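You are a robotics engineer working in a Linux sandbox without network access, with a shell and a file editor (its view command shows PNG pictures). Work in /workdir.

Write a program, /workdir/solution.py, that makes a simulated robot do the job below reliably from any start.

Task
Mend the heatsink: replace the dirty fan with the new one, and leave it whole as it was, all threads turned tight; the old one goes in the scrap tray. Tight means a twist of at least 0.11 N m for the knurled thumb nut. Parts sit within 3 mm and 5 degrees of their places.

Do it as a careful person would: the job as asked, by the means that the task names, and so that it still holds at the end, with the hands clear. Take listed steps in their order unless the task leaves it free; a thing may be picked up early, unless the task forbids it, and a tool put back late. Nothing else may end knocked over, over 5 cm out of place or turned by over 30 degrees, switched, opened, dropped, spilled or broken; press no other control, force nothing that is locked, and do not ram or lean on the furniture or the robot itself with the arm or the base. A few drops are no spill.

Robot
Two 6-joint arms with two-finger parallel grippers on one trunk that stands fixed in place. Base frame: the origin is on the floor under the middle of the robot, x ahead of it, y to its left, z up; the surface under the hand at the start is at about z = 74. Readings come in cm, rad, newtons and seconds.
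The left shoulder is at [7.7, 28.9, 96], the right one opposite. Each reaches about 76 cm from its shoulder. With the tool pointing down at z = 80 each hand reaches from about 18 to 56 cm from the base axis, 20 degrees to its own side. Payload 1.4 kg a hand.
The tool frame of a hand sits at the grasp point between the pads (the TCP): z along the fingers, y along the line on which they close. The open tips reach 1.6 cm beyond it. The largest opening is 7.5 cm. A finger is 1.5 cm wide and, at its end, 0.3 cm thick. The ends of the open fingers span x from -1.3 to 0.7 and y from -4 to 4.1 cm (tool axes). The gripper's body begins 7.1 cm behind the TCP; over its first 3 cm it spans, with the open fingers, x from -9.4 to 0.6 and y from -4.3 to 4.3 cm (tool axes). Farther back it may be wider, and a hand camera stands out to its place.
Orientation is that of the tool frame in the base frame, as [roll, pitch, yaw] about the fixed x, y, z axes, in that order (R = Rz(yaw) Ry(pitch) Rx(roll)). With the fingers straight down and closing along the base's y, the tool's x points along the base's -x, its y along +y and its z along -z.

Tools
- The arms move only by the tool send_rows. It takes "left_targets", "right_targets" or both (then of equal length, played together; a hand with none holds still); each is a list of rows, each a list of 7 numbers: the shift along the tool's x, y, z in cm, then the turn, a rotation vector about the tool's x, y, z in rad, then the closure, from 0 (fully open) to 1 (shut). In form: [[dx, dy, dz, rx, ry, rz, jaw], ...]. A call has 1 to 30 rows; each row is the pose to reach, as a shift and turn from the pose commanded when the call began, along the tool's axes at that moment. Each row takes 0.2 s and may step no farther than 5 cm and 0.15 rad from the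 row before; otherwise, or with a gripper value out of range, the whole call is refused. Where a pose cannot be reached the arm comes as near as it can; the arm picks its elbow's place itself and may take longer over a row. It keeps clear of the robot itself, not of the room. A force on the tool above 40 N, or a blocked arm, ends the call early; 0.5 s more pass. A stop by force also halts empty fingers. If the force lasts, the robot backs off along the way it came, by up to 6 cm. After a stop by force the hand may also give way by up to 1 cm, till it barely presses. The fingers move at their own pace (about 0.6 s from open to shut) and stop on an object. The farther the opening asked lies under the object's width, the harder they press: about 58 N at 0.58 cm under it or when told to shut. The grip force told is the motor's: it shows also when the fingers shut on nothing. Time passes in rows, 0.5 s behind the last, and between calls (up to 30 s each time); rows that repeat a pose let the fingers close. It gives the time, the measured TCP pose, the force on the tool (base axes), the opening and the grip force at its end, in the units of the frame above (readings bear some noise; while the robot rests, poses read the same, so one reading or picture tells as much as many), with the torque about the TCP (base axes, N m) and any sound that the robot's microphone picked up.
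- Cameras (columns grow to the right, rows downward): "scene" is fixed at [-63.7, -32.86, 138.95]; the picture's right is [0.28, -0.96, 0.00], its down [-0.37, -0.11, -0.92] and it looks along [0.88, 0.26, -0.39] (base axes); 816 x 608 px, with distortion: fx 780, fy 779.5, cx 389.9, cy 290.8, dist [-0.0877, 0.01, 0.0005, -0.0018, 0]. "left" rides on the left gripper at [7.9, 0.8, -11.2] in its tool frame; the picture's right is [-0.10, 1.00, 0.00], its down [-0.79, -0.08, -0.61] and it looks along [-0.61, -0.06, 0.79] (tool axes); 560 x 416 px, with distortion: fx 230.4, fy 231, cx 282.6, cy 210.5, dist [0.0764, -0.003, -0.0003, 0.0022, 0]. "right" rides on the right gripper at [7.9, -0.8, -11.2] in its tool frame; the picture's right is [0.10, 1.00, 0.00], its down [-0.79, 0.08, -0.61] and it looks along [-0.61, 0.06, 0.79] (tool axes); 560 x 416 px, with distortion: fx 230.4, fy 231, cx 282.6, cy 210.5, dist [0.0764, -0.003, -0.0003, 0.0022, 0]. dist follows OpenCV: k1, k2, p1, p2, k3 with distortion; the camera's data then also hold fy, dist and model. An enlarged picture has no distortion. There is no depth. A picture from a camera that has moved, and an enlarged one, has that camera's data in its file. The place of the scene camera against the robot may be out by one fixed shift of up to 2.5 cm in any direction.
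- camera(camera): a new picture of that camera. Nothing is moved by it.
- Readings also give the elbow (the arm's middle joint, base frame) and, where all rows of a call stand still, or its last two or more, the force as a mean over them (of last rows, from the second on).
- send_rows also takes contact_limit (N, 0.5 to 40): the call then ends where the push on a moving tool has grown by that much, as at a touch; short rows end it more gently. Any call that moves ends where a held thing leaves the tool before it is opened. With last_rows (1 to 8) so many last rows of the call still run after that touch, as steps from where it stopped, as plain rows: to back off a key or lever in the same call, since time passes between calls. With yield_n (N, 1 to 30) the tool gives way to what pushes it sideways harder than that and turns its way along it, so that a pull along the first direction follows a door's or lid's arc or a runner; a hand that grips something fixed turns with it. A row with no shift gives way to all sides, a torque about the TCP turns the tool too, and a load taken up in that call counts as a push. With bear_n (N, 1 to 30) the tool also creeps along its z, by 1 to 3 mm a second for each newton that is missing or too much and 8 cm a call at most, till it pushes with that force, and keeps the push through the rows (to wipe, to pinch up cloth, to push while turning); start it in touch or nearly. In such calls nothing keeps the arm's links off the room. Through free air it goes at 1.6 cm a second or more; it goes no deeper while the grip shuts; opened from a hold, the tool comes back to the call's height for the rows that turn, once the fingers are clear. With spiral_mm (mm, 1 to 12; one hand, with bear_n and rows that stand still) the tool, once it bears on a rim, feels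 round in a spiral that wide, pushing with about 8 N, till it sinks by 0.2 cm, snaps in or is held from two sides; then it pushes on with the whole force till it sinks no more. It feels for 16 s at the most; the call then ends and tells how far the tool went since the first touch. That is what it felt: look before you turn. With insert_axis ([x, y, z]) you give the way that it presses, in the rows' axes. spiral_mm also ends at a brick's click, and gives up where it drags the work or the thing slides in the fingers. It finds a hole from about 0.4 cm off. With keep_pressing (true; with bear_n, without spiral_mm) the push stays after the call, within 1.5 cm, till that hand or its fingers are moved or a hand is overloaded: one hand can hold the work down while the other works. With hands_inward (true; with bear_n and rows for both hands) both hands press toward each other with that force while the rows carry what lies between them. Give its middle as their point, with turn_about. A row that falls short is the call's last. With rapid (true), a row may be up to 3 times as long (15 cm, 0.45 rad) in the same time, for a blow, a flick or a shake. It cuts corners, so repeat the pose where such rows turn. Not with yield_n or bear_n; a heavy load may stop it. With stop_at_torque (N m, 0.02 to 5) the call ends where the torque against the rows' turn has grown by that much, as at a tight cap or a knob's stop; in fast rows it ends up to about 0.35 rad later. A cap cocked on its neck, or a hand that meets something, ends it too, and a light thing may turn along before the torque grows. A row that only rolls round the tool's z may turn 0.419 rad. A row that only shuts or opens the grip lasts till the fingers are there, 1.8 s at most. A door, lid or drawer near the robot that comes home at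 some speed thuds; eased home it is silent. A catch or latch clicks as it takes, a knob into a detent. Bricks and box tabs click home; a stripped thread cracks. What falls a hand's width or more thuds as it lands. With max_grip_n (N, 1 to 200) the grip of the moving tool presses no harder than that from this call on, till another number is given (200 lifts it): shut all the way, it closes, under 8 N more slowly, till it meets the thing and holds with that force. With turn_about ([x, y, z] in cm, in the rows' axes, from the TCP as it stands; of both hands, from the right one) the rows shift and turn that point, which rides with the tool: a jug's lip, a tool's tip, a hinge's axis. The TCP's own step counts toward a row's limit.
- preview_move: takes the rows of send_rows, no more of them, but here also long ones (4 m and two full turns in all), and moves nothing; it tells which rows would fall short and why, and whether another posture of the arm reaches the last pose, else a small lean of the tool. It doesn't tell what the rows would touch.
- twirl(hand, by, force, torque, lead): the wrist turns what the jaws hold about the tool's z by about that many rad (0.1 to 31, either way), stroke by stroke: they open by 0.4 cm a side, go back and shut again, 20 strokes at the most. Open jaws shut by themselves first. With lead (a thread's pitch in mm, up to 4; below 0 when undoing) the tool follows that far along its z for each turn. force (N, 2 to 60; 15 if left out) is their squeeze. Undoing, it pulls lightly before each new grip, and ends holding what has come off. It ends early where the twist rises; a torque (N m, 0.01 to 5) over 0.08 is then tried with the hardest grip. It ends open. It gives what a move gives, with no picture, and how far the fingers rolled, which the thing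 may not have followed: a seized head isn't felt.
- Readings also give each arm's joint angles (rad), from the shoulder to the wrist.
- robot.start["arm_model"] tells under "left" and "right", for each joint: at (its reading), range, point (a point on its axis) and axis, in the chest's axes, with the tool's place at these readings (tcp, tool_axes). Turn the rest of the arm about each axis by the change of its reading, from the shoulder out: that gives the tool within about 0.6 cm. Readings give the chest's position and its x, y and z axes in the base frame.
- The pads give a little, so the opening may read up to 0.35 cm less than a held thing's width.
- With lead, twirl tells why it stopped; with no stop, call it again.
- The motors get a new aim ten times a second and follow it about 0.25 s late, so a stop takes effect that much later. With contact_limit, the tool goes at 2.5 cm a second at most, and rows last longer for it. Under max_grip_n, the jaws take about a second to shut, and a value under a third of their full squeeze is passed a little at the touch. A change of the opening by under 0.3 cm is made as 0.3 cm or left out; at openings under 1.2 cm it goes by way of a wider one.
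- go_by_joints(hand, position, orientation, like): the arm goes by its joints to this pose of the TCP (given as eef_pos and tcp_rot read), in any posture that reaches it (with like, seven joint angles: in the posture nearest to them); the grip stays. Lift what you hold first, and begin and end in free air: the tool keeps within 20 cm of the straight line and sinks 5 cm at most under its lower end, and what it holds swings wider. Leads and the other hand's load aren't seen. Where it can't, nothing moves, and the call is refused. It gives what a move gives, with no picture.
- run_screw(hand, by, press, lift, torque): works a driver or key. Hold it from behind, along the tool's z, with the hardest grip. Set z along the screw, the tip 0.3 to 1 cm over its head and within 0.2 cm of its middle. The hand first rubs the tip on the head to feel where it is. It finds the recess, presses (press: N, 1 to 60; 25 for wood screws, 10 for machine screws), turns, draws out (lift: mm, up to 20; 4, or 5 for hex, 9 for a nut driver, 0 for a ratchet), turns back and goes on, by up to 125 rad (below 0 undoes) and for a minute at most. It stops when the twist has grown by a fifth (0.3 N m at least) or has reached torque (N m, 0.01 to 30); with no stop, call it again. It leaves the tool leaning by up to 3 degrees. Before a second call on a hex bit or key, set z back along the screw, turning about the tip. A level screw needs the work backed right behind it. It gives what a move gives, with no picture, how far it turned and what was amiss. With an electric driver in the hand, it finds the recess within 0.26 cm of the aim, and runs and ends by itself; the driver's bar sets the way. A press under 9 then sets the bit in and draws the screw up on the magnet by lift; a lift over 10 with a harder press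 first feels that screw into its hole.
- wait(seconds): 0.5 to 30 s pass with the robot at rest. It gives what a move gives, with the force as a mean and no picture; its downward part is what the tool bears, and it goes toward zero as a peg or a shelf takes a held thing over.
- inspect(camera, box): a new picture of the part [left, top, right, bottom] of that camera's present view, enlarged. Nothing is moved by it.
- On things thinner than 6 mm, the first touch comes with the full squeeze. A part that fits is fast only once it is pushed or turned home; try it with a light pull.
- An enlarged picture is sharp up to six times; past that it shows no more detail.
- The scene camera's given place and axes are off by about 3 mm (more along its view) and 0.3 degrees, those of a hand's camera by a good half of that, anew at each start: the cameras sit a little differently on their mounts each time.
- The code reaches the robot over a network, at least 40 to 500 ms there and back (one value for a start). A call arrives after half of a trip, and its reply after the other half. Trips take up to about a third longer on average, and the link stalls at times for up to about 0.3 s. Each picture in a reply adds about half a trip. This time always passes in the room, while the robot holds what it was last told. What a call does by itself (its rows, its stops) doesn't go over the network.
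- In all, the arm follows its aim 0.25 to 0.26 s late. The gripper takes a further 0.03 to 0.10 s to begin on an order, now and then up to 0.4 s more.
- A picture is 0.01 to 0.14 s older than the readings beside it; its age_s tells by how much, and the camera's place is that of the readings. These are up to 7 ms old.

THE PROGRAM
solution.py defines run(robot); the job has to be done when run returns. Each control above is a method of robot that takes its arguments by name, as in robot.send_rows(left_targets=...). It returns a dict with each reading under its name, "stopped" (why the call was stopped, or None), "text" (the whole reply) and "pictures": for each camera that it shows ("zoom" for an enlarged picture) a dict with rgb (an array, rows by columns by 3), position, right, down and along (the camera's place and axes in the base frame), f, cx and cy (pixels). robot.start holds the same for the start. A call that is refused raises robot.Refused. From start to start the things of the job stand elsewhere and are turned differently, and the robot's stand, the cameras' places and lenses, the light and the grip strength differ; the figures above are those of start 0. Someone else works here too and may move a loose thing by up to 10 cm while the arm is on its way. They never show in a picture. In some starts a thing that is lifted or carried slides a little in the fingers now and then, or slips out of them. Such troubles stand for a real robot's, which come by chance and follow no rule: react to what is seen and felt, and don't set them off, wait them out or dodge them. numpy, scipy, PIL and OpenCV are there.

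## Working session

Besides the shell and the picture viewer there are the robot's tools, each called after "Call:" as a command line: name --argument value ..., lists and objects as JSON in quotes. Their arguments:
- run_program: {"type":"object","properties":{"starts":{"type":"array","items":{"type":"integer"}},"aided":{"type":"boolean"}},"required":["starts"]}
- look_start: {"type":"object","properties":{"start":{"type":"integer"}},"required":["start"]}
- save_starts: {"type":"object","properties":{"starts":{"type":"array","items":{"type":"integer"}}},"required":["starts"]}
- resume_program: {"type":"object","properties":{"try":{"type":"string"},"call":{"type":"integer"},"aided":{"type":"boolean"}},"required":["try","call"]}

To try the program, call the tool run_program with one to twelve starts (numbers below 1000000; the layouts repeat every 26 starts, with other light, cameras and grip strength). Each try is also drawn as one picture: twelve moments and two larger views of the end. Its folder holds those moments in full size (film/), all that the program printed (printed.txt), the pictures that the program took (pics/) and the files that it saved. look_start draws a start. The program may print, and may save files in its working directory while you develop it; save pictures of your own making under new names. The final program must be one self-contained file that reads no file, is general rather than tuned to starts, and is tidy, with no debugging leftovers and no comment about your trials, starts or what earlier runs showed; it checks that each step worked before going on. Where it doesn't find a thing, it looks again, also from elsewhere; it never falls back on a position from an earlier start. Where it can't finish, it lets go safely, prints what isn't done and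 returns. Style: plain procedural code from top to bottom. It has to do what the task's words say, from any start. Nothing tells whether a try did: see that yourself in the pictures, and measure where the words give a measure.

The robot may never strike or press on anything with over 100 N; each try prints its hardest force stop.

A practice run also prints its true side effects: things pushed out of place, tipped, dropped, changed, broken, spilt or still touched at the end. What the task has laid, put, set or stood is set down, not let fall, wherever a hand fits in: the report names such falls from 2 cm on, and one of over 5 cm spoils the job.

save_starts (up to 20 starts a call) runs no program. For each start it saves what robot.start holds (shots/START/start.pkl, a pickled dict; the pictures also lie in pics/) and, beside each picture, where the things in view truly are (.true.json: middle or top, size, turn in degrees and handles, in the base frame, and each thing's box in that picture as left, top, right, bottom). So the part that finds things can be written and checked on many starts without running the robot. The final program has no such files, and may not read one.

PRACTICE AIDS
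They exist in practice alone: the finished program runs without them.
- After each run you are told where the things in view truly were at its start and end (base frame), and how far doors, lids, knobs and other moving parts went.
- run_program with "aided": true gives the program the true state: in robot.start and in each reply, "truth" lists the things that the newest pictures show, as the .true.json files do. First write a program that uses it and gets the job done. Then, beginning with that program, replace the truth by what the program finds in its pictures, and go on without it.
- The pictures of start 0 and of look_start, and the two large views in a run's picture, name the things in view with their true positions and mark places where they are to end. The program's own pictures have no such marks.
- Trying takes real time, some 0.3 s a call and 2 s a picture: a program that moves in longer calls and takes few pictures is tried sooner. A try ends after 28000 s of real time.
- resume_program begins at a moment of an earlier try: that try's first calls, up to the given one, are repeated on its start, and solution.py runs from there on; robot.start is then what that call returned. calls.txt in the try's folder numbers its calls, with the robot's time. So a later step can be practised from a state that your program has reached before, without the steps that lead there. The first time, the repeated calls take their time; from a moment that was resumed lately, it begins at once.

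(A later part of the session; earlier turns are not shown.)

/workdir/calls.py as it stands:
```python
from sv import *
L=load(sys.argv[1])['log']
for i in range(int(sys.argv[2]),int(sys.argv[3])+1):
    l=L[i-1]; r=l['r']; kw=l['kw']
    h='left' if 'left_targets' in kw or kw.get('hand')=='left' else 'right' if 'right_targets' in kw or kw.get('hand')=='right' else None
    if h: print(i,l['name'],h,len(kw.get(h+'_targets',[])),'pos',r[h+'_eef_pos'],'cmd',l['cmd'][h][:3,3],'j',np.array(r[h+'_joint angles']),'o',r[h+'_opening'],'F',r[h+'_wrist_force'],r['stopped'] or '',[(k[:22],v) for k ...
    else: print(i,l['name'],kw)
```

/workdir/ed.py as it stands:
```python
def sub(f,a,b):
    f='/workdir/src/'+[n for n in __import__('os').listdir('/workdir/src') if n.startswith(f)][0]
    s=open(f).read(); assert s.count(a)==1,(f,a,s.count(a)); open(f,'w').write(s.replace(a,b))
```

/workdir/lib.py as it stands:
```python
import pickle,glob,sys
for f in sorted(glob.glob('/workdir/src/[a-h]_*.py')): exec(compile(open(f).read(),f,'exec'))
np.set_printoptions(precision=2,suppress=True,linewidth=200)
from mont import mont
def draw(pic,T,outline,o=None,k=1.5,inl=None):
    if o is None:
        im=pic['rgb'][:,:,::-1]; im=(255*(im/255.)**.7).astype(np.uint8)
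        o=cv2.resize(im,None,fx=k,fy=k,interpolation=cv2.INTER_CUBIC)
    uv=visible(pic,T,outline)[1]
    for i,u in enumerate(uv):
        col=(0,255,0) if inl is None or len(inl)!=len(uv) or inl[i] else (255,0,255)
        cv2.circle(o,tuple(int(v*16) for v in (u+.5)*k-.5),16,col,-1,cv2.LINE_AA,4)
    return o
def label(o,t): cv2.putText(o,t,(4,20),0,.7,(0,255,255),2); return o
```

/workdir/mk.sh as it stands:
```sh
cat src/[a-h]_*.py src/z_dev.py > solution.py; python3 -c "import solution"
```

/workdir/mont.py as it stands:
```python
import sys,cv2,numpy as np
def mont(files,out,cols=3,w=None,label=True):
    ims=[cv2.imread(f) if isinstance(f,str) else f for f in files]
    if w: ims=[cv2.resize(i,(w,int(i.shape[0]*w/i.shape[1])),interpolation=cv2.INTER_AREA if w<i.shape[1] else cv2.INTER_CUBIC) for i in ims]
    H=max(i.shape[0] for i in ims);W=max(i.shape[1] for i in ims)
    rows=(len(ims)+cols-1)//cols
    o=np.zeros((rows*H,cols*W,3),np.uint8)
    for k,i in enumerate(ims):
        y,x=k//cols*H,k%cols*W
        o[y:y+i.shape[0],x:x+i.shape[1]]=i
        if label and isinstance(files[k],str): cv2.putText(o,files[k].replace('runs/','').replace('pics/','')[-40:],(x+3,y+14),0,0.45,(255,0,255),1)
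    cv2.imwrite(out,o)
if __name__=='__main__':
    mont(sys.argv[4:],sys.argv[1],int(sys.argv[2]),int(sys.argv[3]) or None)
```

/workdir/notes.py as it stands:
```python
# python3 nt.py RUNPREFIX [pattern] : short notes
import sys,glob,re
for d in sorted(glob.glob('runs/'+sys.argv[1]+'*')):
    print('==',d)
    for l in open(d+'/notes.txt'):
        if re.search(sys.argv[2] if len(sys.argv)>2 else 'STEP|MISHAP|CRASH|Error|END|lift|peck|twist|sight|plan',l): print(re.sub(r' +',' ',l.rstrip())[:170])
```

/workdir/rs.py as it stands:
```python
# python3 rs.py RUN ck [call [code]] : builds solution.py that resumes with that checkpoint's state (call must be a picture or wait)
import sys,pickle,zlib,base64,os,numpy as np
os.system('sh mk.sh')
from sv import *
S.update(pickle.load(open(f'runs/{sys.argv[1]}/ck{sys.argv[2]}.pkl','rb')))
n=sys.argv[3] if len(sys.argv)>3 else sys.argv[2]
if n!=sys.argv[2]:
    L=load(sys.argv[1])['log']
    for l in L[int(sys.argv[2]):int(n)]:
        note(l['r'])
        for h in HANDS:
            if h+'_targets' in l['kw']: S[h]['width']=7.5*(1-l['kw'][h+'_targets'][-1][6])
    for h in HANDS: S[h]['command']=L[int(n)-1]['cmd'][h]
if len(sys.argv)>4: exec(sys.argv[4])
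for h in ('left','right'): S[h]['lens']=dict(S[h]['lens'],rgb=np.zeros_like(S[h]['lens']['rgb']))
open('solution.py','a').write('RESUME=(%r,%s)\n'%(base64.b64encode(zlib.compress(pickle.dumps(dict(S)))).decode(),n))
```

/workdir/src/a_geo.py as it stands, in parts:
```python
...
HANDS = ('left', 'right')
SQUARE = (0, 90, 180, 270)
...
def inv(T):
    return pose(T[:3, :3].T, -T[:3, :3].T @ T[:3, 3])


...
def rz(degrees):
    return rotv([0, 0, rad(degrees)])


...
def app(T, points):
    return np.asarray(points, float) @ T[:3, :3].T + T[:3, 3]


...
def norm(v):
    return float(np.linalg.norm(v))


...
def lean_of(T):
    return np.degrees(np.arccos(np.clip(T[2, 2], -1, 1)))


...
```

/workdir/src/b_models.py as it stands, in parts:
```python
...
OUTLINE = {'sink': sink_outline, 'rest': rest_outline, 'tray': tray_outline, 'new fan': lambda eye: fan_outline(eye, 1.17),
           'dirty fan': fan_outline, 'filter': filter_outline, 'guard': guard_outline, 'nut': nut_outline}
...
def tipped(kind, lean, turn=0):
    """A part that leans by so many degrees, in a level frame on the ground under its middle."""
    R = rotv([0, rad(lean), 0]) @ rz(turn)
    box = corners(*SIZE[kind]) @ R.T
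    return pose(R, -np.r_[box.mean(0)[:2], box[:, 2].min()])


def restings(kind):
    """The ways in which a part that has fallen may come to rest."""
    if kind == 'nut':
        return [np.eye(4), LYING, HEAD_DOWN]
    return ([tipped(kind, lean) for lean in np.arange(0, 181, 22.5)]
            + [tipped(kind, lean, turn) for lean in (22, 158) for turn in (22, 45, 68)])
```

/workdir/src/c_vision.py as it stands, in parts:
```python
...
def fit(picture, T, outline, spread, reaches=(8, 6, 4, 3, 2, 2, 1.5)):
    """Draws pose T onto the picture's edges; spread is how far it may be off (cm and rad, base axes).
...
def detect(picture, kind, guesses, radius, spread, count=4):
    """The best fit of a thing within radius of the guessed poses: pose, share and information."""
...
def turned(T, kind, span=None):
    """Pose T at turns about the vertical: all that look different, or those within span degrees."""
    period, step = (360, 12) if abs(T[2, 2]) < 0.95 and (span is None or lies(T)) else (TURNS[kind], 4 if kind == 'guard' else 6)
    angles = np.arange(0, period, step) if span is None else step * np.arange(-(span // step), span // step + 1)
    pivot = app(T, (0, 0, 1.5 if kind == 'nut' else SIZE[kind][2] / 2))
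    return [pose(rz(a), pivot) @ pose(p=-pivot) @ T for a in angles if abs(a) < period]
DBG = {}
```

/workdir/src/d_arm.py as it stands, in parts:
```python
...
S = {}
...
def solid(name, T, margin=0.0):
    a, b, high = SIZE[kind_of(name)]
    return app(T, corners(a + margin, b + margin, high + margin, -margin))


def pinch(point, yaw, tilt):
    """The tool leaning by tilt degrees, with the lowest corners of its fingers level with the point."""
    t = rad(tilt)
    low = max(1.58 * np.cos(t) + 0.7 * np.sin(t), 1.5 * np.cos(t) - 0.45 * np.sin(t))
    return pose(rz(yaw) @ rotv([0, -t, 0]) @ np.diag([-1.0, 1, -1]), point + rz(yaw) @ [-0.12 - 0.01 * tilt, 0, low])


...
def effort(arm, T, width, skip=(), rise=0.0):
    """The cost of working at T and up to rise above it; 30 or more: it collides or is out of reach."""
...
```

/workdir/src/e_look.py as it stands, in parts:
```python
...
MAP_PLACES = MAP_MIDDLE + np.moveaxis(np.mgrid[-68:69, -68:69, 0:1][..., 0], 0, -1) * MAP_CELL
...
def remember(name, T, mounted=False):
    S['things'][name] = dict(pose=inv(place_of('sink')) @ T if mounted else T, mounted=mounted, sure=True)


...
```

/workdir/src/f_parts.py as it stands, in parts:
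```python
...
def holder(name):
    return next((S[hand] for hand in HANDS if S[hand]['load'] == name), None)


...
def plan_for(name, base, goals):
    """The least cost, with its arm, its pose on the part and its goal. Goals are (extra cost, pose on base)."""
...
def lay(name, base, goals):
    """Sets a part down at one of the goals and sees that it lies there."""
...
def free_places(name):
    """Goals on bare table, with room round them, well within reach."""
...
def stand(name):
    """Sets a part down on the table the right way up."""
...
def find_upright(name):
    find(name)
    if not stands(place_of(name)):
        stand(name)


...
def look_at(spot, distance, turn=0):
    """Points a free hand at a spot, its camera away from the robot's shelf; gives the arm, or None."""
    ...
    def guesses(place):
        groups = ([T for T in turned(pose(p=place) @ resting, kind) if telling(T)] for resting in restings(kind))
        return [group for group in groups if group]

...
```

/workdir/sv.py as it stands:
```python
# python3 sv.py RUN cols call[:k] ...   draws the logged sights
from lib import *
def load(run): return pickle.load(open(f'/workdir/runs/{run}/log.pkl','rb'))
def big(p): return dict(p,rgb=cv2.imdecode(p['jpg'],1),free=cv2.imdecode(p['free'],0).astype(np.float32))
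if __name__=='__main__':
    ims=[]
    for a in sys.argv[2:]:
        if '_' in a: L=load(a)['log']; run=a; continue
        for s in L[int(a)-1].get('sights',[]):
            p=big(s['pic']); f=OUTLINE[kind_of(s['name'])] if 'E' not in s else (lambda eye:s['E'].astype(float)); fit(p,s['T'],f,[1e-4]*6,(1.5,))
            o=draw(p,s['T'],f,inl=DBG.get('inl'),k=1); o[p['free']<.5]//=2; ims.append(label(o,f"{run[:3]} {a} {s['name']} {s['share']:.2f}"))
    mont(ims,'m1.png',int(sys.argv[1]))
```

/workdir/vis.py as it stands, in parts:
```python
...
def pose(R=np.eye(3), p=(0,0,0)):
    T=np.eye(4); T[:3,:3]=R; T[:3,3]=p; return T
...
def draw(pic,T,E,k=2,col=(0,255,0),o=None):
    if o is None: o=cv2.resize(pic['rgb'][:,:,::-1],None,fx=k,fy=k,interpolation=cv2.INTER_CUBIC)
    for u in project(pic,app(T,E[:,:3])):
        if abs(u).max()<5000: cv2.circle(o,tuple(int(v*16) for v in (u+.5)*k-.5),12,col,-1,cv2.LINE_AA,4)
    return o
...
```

```bash
cd /workdir; python3 notes.py 055 '.' | grep -v "hunt.* 0.[012]" | head -60; python3 calls.py 055_start329 347 390 2>&1 | cut -c1-220 | tail -32
```

```text
== runs/055_start329
[346] STEP scrap the dirty fan 685 None
[350] hunt dirty fan 0.38 [49.8 1.25 74.35] 5
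[355] hunt dirty fan 0.78 [48.74 7.29 77. ] 89
[355] plan dirty fan 4.53 left tilt 98 turn 73 goal [48.74 7.29 85. ] 58
[357] sight dirty fan 0.82 [ 0.68 1.64 -0.25 0.04 -0. 0.12]
[359] sight dirty fan 0.79 [-0.68 -1.04 -0.14 -0.02 0.01 -0.16]
[364] grasp [ 0.52 -0.79 -0.77]
[365] pass 1.43 left lean 45 grasp [1.3 0. 2.36] giver [-2.89 0. 1.03]
[367] MISHAP stopped in row 4 (left hand): the held thing left the tool; the commanded pose is now the measured one @ put_away find_upright stand hand_over travel go send
[375] hunt dirty fan 0.30 [50.63 6.31 75.53] 24
[379] hunt dirty fan 0.31 [50.78 8.67 78.29] 131
[381] hunt dirty fan 0.33 [49.64 7.24 76.51] 48
[385] hunt dirty fan 0.31 [50.8 1.72 79.67] 157
[390] hunt dirty fan 0.35 [50.02 1.29 74.29] 16
[391] hunt dirty fan 0.32 [48.8 2.08 75.99] 14
[396] hunt dirty fan 0.32 [43.31 6.99 81.25] 153
[397] hunt dirty fan 0.35 [46.15 5.31 74.3 ] 24
[401] hunt dirty fan 0.31 [38.94 -0.5 76.16] 20
[405] hunt dirty fan 0.36 [38.4 -0.99 76.2 ] 20
[408] hunt dirty fan 0.34 [49.35 0.94 75.68] 38
[415] hunt dirty fan 0.41 [48.36 6.28 78.08] 163
[416] hunt dirty fan 0.48 [50.45 8.63 76.91] 86
[419] hunt dirty fan 0.32 [51.76 8.71 75.07] 22
[420] hunt dirty fan 0.32 [49.04 6.46 74.88] 6
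[426] hunt dirty fan 0.37 [44.91 4.24 75.43] 20
[427] hunt dirty fan 0.32 [43.69 -7.21 76.44] 155
[433] hunt dirty fan 0.59 [49.06 6.95 76.85] 89
[441] hunt dirty fan 0.34 [59.79 14.33 76.87] 19
[450] hunt dirty fan 0.35 [57.88 17.07 76.09] 32
[454] hunt dirty fan 0.67 [44.51 36.4 77.39] 89
[464] hunt dirty fan 0.30 [38.16 -1.85 76.44] 41
[473] hunt dirty fan 0.31 [ 44.46 -22.49 73.83] 19
[474] hunt dirty fan 0.32 [42.86 -8.21 78.45] 156
[481] MISHAP the dirty fan is nowhere to be seen @ put_away find_upright find hunt
[492] hunt dirty fan 0.37 [50.61 8.95 76.23] 89
[494] hunt dirty fan 0.33 [49.64 7.23 76.59] 48
[500] hunt dirty fan 0.31 [55.59 11.3 77.42] 16
[503] hunt dirty fan 0.84 [52.18 -1.11 76.27] 128
[503] MISHAP no arm can take the dirty fan there @ put_away find_upright stand fetch choose
[504] MISHAP no arm can take the dirty fan there @ put_away find_upright stand fetch choose
[505] MISHAP no arm can take the dirty fan there @ put_away find_upright stand fetch choose
[506] MISHAP no arm can take the dirty fan there @ put_away find_upright stand fetch choose
[507] MISHAP no arm can take the dirty fan there @ put_away find_upright stand fetch choose
[508] MISHAP no arm can take the dirty fan there @ put_away find_upright stand fetch choose
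[509] MISHAP no arm can take the dirty fan there @ put_away find_upright stand fetch choose
[514] END 338.57 138.41
359 inspect {'camera': 'left', 'box': [166, 81, 390, 258]}
360 send_rows left 4 pos [50.26, 7.76, 80.47] cmd [50.28  7.76 80.86] j [0.41 1.   0.   1.03 1.04 1.67 1.29] o 7.51 F [-0.2, -1.1, 0.6]  
361 send_rows left 2 pos [50.18, 7.77, 80.05] cmd [50.21  7.65 80.24] j [0.41 1.01 0.   1.02 1.04 1.67 1.29] o 7.51 F [-5.0, 2.3, -0.3]  
362 send_rows left 2 pos [50.2, 7.54, 80.15] cmd [50.16  7.53 80.06] j [0.42 1.01 0.   1.02 1.04 1.67 1.29] o 7.51 F [-8.7, 3.9, -0.5]  
363 send_rows left 1 pos [50.23, 7.57, 80.18] cmd [50.15  7.35 80.21] j [0.42 1.01 0.   1.02 1.04 1.67 1.29] o 7.51 F [-1.9, 1.2, -0.9]  
364 send_rows left 1 pos [50.22, 7.48, 80.17] cmd [50.15  7.35 80.15] j [0.42 1.02 0.   1.01 1.05 1.67 1.29] o 5.97 F [-1.9, 1.2, -0.2]  
365 send_rows left 11 pos [50.03, 7.63, 81.85] cmd [50.15  7.35 80.15] j [0.42 1.   0.   0.96 1.12 1.67 1.29] o 5.97 F [9.6, -4.0, -1.2]  
366 send_rows left 3 pos [49.89, 7.71, 84.33] cmd [50.22  7.68 82.74] j [0.42 0.99 0.   0.89 1.21 1.67 1.29] o 5.97 F [-1.2, 0.2, -1.4]  
367 send_rows left 30 pos [49.18, 7.04, 86.84] cmd [49.99  7.57 85.23] j [0.45 0.97 0.   0.83 1.29 1.71 1.24] o 4.41 F [3.4, -1.9, 0.6] stopped in row 4 (left hand): the held thing left the tool; the commanded pose is no
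368 wait {'seconds': 0.5}
369 send_rows left 1 pos [49.36, 7.18, 87.09] cmd [49.18  7.04 86.84] j [0.45 0.98 0.   0.8  1.31 1.71 1.23] o 4.03 F [0.4, 0.2, 0.8]  
370 send_rows left 6 pos [49.24, 7.17, 89.98] cmd [49.18  7.04 86.84] j [0.45 0.99 0.   0.65 1.44 1.71 1.23] o 4.03 F [-10.0, 5.1, -1.8]  
371 send_rows left 1 pos [49.52, 7.32, 90.59] cmd [49.18  7.04 89.84] j [0.44 1.01 0.   0.6  1.47 1.71 1.23] o 4.03 F [-3.0, 0.9, -1.4]  
372 go_by_joints left 0 pos [49.34, 7.23, 90.6] cmd [49.3   7.28 90.45] j [0.45 1.01 0.   0.6  1.48 1.71 1.23] o 4.03 F [-4.7, 2.6, -1.9]  
373 send_rows left 12 pos [45.63, 8.18, 91.68] cmd [49.3   7.28 90.45] j [0.48 0.74 0.   1.05 1.16 1.53 0.06] o 7.51 F [1.3, -2.1, 0.9]  
374 inspect {'camera': 'left', 'box': [139, 0, 395, 223]}
375 inspect {'camera': 'left', 'box': [218, 39, 365, 200]}
376 inspect {'camera': 'left', 'box': [232, 88, 361, 221]}
377 send_rows left 17 pos [48.51, 6.87, 91.83] cmd [45.59  8.03 91.97] j [0.4  0.88 0.   0.82 1.44 1.54 1.7 ] o 7.51 F [3.0, -0.8, 0.6]  
378 inspect {'camera': 'left', 'box': [133, 0, 390, 227]}
379 inspect {'camera': 'left', 'box': [182, 56, 329, 208]}
380 inspect {'camera': 'left', 'box': [188, 0, 364, 173]}
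381 inspect {'camera': 'left', 'box': [179, 20, 343, 194]}
382 send_rows left 30 pos [47.89, 7.08, 91.45] cmd [48.58  6.87 92.22] j [ 0.58  0.87  0.    0.84  1.42  1.52 -1.59] o 7.51 F [5.1, -3.3, 0.8]  
383 send_rows left 3 pos [47.88, 7.1, 91.42] cmd [47.95  7.1  91.92] j [ 0.58  0.87  0.    0.84  1.42  1.52 -1.59] o 7.51 F [2.0, -1.4, 0.0]  
384 inspect {'camera': 'left', 'box': [147, 0, 419, 231]}
385 inspect {'camera': 'left', 'box': [260, 52, 420, 218]}
386 inspect {'camera': 'left', 'box': [156, 0, 375, 132]}
387 inspect {'camera': 'left', 'box': [230, 0, 449, 134]}
388 send_rows left 19 pos [52.89, 8.91, 91.07] cmd [47.95  7.1  91.92] j [0.4  0.84 0.   0.91 1.03 1.52 0.05] o 7.51 F [2.9, -1.1, 0.1]  
389 inspect {'camera': 'left', 'box': [148, 0, 392, 214]}
390 inspect {'camera': 'left', 'box': [72, 0, 273, 182]}
```

```bash
cd /workdir; python3 sv.py 4 055_start329 355 357 359 375 379 385 415 416 433 454 492 503
```

```text
(no output)
```

View /workdir/m1.png

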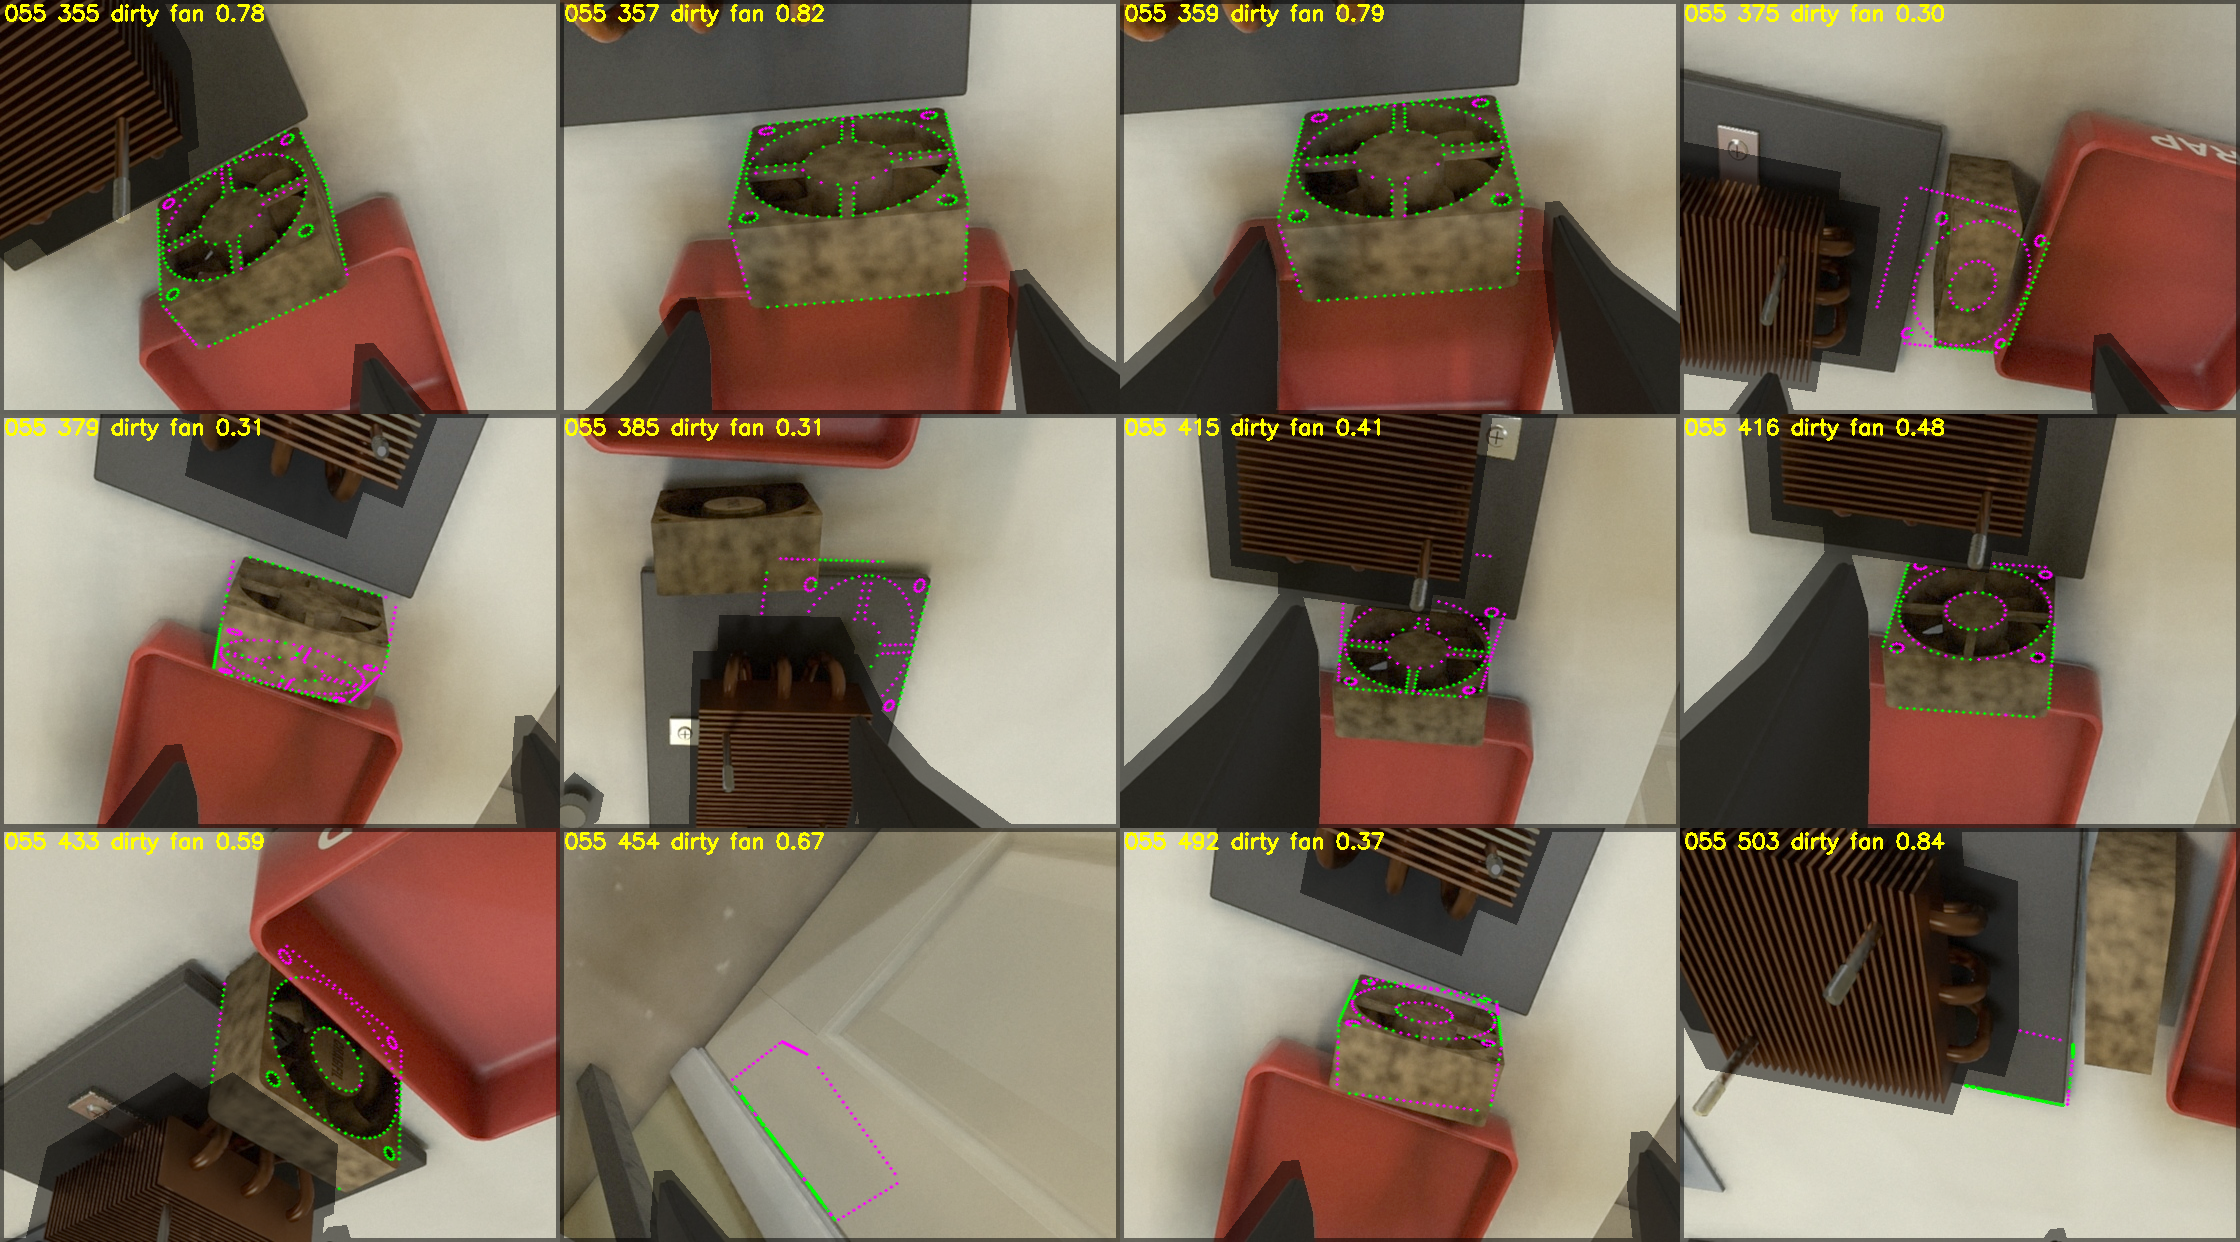

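```bash
cd /workdir; cat > t25.py <<'E'
from sv import *
import time
L=load('055_start329')['log']; kind='dirty fan'
ims=[]
for n in (355,379,415,416,433,492):
    p=big(L[n-1]['sights'][0]['pic']); place=np.array([49.8,7.5,74]); eye=p['camera'][:3,3]
    def telling(T):
        e=app(inv(T),eye); return abs(e[2]-1)/norm(e)
    t=time.time()
    groups=[[T for T in turned(pose(p=place)@r,kind) if telling(T)>.3] for r in restings(kind)]
    R=sorted((detect(p,kind,g,2.5,(1,1,1,.2,.2,.2),3) for g in groups if g),key=lambda r:-r[1])
    print(n,round(time.time()-t,1),' | '.join(f"{s:.2f} {app(T,(0,0,1.25))} L{lean_of(T):.0f} t{telling(T):.2f} {'top' if app(inv(T),eye)[2]>1 else 'under'}" for T,s,_ in R[:3]))
    T=R[0][0]; fit(p,T,OUTLINE[kind],[1e-4]*6,(1.5,)); ims.append(label(draw(p,T,OUTLINE[kind],inl=DBG['inl'],k=1),str(n)))
mont(ims,'m1.png',3)
E
python3 t25.py
```

```text
355 3.0 0.78 [49.59  8.2  77.01] L90 t0.61 under | 0.39 [48.31  6.68 76.54] L24 t0.64 top | 0.37 [47.71  6.31 77.27] L158 t0.69 under
379 2.5 0.75 [49.91  7.82 77.06] L90 t0.34 under | 0.34 [50.25  8.   77.52] L46 t0.38 top | 0.29 [50.45  7.83 75.17] L2 t0.91 top
415 2.6 0.81 [49.78  7.74 76.97] L90 t0.60 under | 0.42 [48.91  6.59 75.88] L160 t0.60 under | 0.39 [48.46  6.23 76.54] L20 t0.60 top
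416 2.3 0.81 [49.79  7.74 76.96] L90 t0.60 under | 0.37 [47.92  5.78 77.36] L161 t0.65 under | 0.37 [48.46  6.23 76.53] L20 t0.60 top
433 2.7 0.58 [49.87  7.91 76.87] L90 t0.60 top | 0.26 [51.45  8.42 76.09] L23 t0.68 top | 0.24 [50.24  9.56 76.84] L42 t0.58 top
492 2.6 0.75 [49.91  7.83 77.06] L90 t0.35 under | 0.32 [50.28  8.03 77.42] L46 t0.38 top | 0.29 [50.43  7.53 76.45] L22 t0.73 top
```

```bash
cd /workdir; cat > e1.py <<'E'
from ed import sub
sub('f',"""        groups = guesses(place) if kind == 'nut' else [[hint], [hint @ tipped(kind, 180)]]
        seen, share, _ = max((detect(close, kind, group, 2.5, slack, count) for group in groups), key=lambda result: result[1])
""","""        seen, share, _ = max((detect(close, kind, group, 2.5, slack, count) for group in guesses(place) + [[hint]]),
                             key=lambda result: result[1] * telling(result[0]))
""")
sub('f',"""(0.7 if kind == 'dirty fan' else 0.55) and solid(""","""(0.7 if kind == 'dirty fan' else 0.55) and telling(seen) and solid(""")
sub('f',"def look_at(spot, distance, turn=0):","def look_at(spot, distance, turn=0, lean=0):")
sub('f',"return (effort(arm, T, 7.5) + tilt / 10 + abs(a - turn) / 20","return (effort(arm, T, 7.5) + abs(tilt - lean) / 10 + abs(a - turn) / 20")
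sub('f',"""    rings = ((0, 1, 0), (0, 1, 100), (0, 1, -100), (10, 6, 0), (10, 3, 100), (10, 3, -100), (21, 12, 0))
    for radius, count, turn in () if plain else rings:
""","""    rings = ((0, 1, 0, 0), (0, 1, 100, 0), (0, 1, -100, 0), (0, 1, 50, 20), (0, 1, -50, 20),
             (10, 6, 0, 0), (10, 3, 100, 0), (10, 3, -100, 0), (21, 12, 0, 0))
    for radius, count, turn, lean in () if plain else rings:
""")
sub('f',"look_at(np.maximum(spot, [19, -99, 0]), 16, turn)","look_at(np.maximum(spot, [19, -99, 0]), 16, turn, lean)")
sub('f',"""    if plan[0] >= 100:
        raise""","""    if plan[0] >= 100:
        S['things'][name]['sure'] = bool(holder(name))
        raise""")
E
python3 e1.py; python3 rs.py 048_start329 328 346 "S['right']['load']=S['left']['load']=None; remember('dirty fan',pose(p=where(S['left' if S['left']['width']==0 else 'right'])[:3,3]-[0,0,2.4])); S['things']['dirty fan']['sure']=False; print(place_of('dirty fan')[:3,3])"; python3 -c "import solution"
```

```text
[49.68  5.28 87.2 ]
```

Call:
resume_program --try "048_start329" --call 346

```text
start 329: the program ran to its end; ended at 936 s after 79 calls; force stops 0; side effects: none; picture: runs/056_start329/film.png
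truly, at the start (base frame, cm): new fan middle [27.9, -5.2, 75.2], turned -51.0 degrees; dust filter middle [45.3, -1.4, 82.6], turned -135.0 degrees; wire guard middle [45.3, -1.4, 83.4], turned -135.0 degrees; knurled thumb nut middle [45.3, 2.1, 84.1], turned -135.0 degrees; knurled thumb nut middle [45.3, -4.9, 84.1], turned -135.0 degrees; dirty fan middle [45.3, -1.4, 81.0], turned -135.0 degrees; cool scrap top [56.9, 13.1, 74.4], turned -135.0 degrees; brown parts box lid flap middle [27.6, -24.0, 74.1], turned to 0.0 degrees (shut 90.0, open 0.0); ribbed parts rest middle [40.7, -19.4, 74.6], turned -135.0 degrees; brown parts box lid middle [21.0, -30.6, 74.1], turned to 0.0 degrees (shut 90.0, open 0.0); brown parts box left lid wing middle [13.7, -22.8, 74.1], turned to 0.0 degrees (shut 90.0, open 0.0); copper heatsink middle [45.3, -1.4, 78.9], turned -135.0 degrees; brown parts box right lid wing middle [28.8, -37.9, 74.1], turned to 0.0 degrees (shut 90.0, open 0.0); scrap tray middle [56.9, 13.1, 75.7], turned -135.0 degrees; brown parts box back wall middle [14.2, -37.4, 74.1], turned to -0.0 degrees (shut 90.0, open 0.0); brown parts box right back ear middle [22.4, -45.7, 74.1], turned to 0.0 degrees (shut 90.0, open 0.0)
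truly, at the end (base frame, cm): new fan middle [27.9, -5.2, 75.2], turned -51.0 degrees; dust filter middle [43.7, -22.4, 75.5], turned -135.0 degrees; wire guard middle [37.8, -16.5, 75.4], turned -135.0 degrees; knurled thumb nut middle [33.7, 2.4, 75.0], turned 142.0 degrees; knurled thumb nut middle [27.5, -14.3, 75.0], turned -167.0 degrees; dirty fan middle [48.9, -34.1, 75.2], turned 180.0 degrees; cool scrap top [57.2, 13.7, 74.4], turned -136.0 degrees; brown parts box right lid wing middle [28.8, -37.9, 74.1], turned to 0.0 degrees (shut 90.0, open 0.0); brown parts box lid middle [21.0, -30.6, 74.1], turned to 0.0 degrees (shut 90.0, open 0.0); brown parts box right back ear middle [22.4, -45.7, 74.1], turned to 0.0 degrees (shut 90.0, open 0.0); brown parts box lid flap middle [27.6, -24.0, 74.1], turned to 0.0 degrees (shut 90.0, open 0.0); brown parts box back wall middle [14.2, -37.4, 74.1], turned to -0.0 degrees (shut 90.0, open 0.0); brown parts box left lid wing middle [13.7, -22.8, 74.1], turned to 0.0 degrees (shut 90.0, open 0.0); brown parts box right side middle [15.2, -53.0, 74.1], turned to 0.0 degrees (shut 90.0, open 0.0); ribbed parts rest middle [40.7, -19.4, 74.6], turned -135.0 degrees; brown parts box middle [7.0, -44.7, 74.1], turned -45.0 degrees
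truly, parts that move: brown parts box lid flap turns from 90 (shut) to 0 (open) degrees: 0 at the start, 0 to 0 on the way, 0 at the end; brown parts box lid turns from 90 (shut) to 0 (open) degrees: 0 at the start, 0 to 0 on the way, 0 at the end; brown parts box left lid wing turns from 90 (shut) to 0 (open) degrees: 0 at the start, 0 to 0 on the way, 0 at the end; brown parts box right lid wing turns from 90 (shut) to 0 (open) degrees: 0 at the start, 0 to 0 on the way, 0 at the end; brown parts box back wall turns from 90 (shut) to 0 (open) degrees: -0 at the start, -0 to -0 on the way, -0 at the end; brown parts box right back ear turns from 90 (shut) to 0 (open) degrees: 0 at the start, 0 to 0 on the way, 0 at the end; brown parts box right side turns from 90 (shut) to 0 (open) degrees: 0 at the start, 0 to 0 on the way, 0 at the end; door lever turns from 0 (shut) to 40 (open) degrees: -0 at the start, -0 to -0 on the way, -0 at the end
Trying again: no arm can take the dirty fan there
Trying again: no arm can take the dirty fan there
Trying again: no arm can take the dirty fan there
Trying again: no arm can take the dirty fan there
Trying again: no arm can take the dirty fan there
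Trying again: no arm can take the dirty fan there
Trying again: no arm can take the dirty fan there
Trying again: no arm can take the dirty fan there
Trying again: no arm can take the dirty fan there
Giving up: no arm can take the dirty fan there. Not done: scrap the dirty fan, mount the new fan, mount the filter, mount the guard, tighten the first nut, tighten the second nut.
```

```bash
cd /workdir; python3 notes.py 056 '.' | head -40
```

```text
== runs/056_start329
[346] STEP scrap the dirty fan 0 None
[350] hunt dirty fan 0.38 [48.9 1.64 75.98] 21
[351] hunt dirty fan 0.26 [50.48 9.83 77.58] 111
[355] hunt dirty fan 0.78 [48.7 7.24 76.99] 89
[355] plan dirty fan 4.47 left tilt 98 turn 73 goal [48.7 7.24 84.99] 53
[357] sight dirty fan 0.80 [ 0.87 1.89 -0.24 0.03 0.05 0.18]
[359] sight dirty fan 0.82 [-0.29 -0.14 -0.09 -0.01 0. -0.09]
[363] grasp [ 0.62 0.79 -1.33]
[364] pass 1.83 left lean 45 grasp [1.3 0. 2.36] giver [-2.83 -0. 1.15]
[373] plan dirty fan 0.03 right tilt 7 turn 5 goal [ 48. -34. 74.] 0
[377] sight dirty fan held 0.92 [-0.84 0.04 -2.22 0.14 -1.76 0.28]
[381] sight dirty fan 0.97 [ 3.69 2.9 0.52 -0.09 0.1 0.27]
[381] MISHAP no arm can take the dirty fan there @ put_away lay fetch choose
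[387] hunt dirty fan 0.99 [ 48.33 -33.9 74.07] 0
[387] MISHAP no arm can take the dirty fan there @ put_away lay fetch choose
[392] hunt dirty fan 1.00 [ 48.33 -33.93 74.08] 0
[392] MISHAP no arm can take the dirty fan there @ put_away lay fetch choose
[397] hunt dirty fan 1.00 [ 48.32 -33.93 74.07] 0
[397] MISHAP no arm can take the dirty fan there @ put_away lay fetch choose
[401] hunt dirty fan 0.99 [ 48.35 -33.91 74.05] 0
[401] MISHAP no arm can take the dirty fan there @ put_away lay fetch choose
[405] hunt dirty fan 0.99 [ 48.34 -33.91 74.05] 0
[405] MISHAP no arm can take the dirty fan there @ put_away lay fetch choose
[409] hunt dirty fan 1.00 [ 48.34 -33.9 74.06] 0
[409] MISHAP no arm can take the dirty fan there @ put_away lay fetch choose
[413] hunt dirty fan 0.98 [ 48.34 -33.89 74.08] 0
[413] MISHAP no arm can take the dirty fan there @ put_away lay fetch choose
[417] hunt dirty fan 0.98 [ 48.33 -33.88 74.08] 0
[417] MISHAP no arm can take the dirty fan there @ put_away lay fetch choose
[421] hunt dirty fan 0.99 [ 48.33 -33.88 74.08] 0
[425] END 281.56 113.23
```

```bash
cd /workdir; cat > e1.py <<'E'
from ed import sub
sub('f','''def free_places(name):
    """Goals on bare table, with room round them, well within reach."""''','''def free_places(name, shared=False):
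    """Goals on bare table, with room round them, well within reach; if shared, within reach of both arms."""''')
sub('f',"""    arms = [holder(name)] if holder(name) else [S[hand] for hand in HANDS]
    reach = np.min([np.hypot(x - a, y - b) for a, b, _ in (arm['model']['point'][0] for arm in arms)], 0)
""","""    reach = {hand: np.linalg.norm(MAP_PLACES[..., :2] - S[hand]['model']['point'][0][:2], axis=2) for hand in HANDS}
    near = reach[holder(name)['name']] if holder(name) else np.minimum(*reach.values())
""")
sub('f',"""+ 0.7 * np.maximum(0, reach - 44))
""","""+ 0.7 * np.maximum(0, near - 44)
            + 3 * shared * np.maximum(0, np.maximum(*reach.values()) - 60))
""")
sub('f',"for cost, T in free_places(name)])\n\n\ndef find_upright","for cost, T in free_places(name, True)])\n\n\ndef find_upright")
sub('f',"""    find_upright(name)
    lay(name, base, [(0, pose(rz(a), place)) for a in SQUARE])
""","""    goals = [(0, pose(rz(a), place)) for a in SQUARE]
    find_upright(name)
    if plan_for(name, base, goals)[0] >= 100:
        stand(name)
    lay(name, base, goals)
""")
E
python3 e1.py; cat > t25.py <<'E'
from lib import *
import os
for d in sorted(glob.glob('runs/048_*'))+sorted(glob.glob('runs/047_*'))[:6]:
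    cks=sorted(glob.glob(d+'/ck*.pkl'),key=lambda f:int(f.split('ck')[1][:-4]))
    if len(cks)<6: continue
    for k,name,base,place in ((3,'guard','rest',(0,4,1)),(5,'dirty fan','tray',(0,0,.4))):
      out=[]
      for hand in HANDS:
        S.update(pickle.load(open(cks[k],'rb'))); arm=S[hand]
        arm.update(load=name,held=inv(pinch(np.array([0,0,.3]),0,8))); remember(name,pose(p=(33,0,106)))
        p=plan_for(name,None,free_places(name,True)); arm['load']=None
        if len(p)<2: out.append('none'); continue
        remember(name,p[3]); q=plan_for(name,base,[(0,pose(rz(a),place)) for a in SQUARE])
        out.append(f"{hand} {p[0]:.1f} {p[3][:2,3]} then {q[0]:.1f}")
      print(d[5:],name,' | '.join(out))
E
python3 t25.py
```

```text
048_start322 guard none | right 0.9 [52.  -7.5] then 1.1
048_start322 dirty fan none | right 0.8 [52.  -7.5] then 95.8
048_start323 guard left 1.9 [44.5 -0.5] then 0.6 | right 0.0 [ 53.  -25.5] then 0.4
048_start323 dirty fan left 1.9 [44.5 -0.5] then 2.7 | right 0.0 [ 53.  -25.5] then 100.0
048_start324 guard none | right 0.4 [52.  -8.5] then 0.6
048_start324 dirty fan none | right 0.3 [52.  -8.5] then 82.8
048_start325 guard left 41.3 [33. -5.] then 0.7 | right 0.4 [ 24.5 -20.5] then 0.8
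048_start325 dirty fan left 41.3 [33. -5.] then 2.2 | right 0.4 [ 24.5 -20.5] then 2.1
048_start326 guard none | right 0.8 [51.5 -7.5] then 1.2
048_start326 dirty fan none | right 0.4 [51.  -7.5] then 2.3
048_start327 guard left 18.4 [46.5  0.5] then 0.9 | right 2.3 [ 55.5 -26. ] then 0.5
048_start327 dirty fan left 18.4 [46.5  0.5] then 2.6 | right 2.3 [ 55.5 -26. ] then 81.7
048_start328 guard none | right 1.1 [51.5 -6.5] then 0.9
048_start328 dirty fan none | right 1.1 [51.5 -6.5] then 3.2
048_start329 guard none | right 0.1 [ 49.5 -13.5] then 0.4
048_start329 dirty fan none | right 0.1 [ 49.5 -13.5] then 100.0
048_start330 guard left 0.1 [ 27.  -13.5] then 0.9 | right 0.6 [ 27.  -13.5] then 0.9
048_start330 dirty fan left 0.1 [ 27.  -13.5] then 2.0 | right 0.6 [ 27.  -13.5] then 2.0
048_start331 guard none | right 0.2 [ 50. -14.] then 0.4
048_start331 dirty fan none | right 0.2 [ 50. -14.] then 97.8
```

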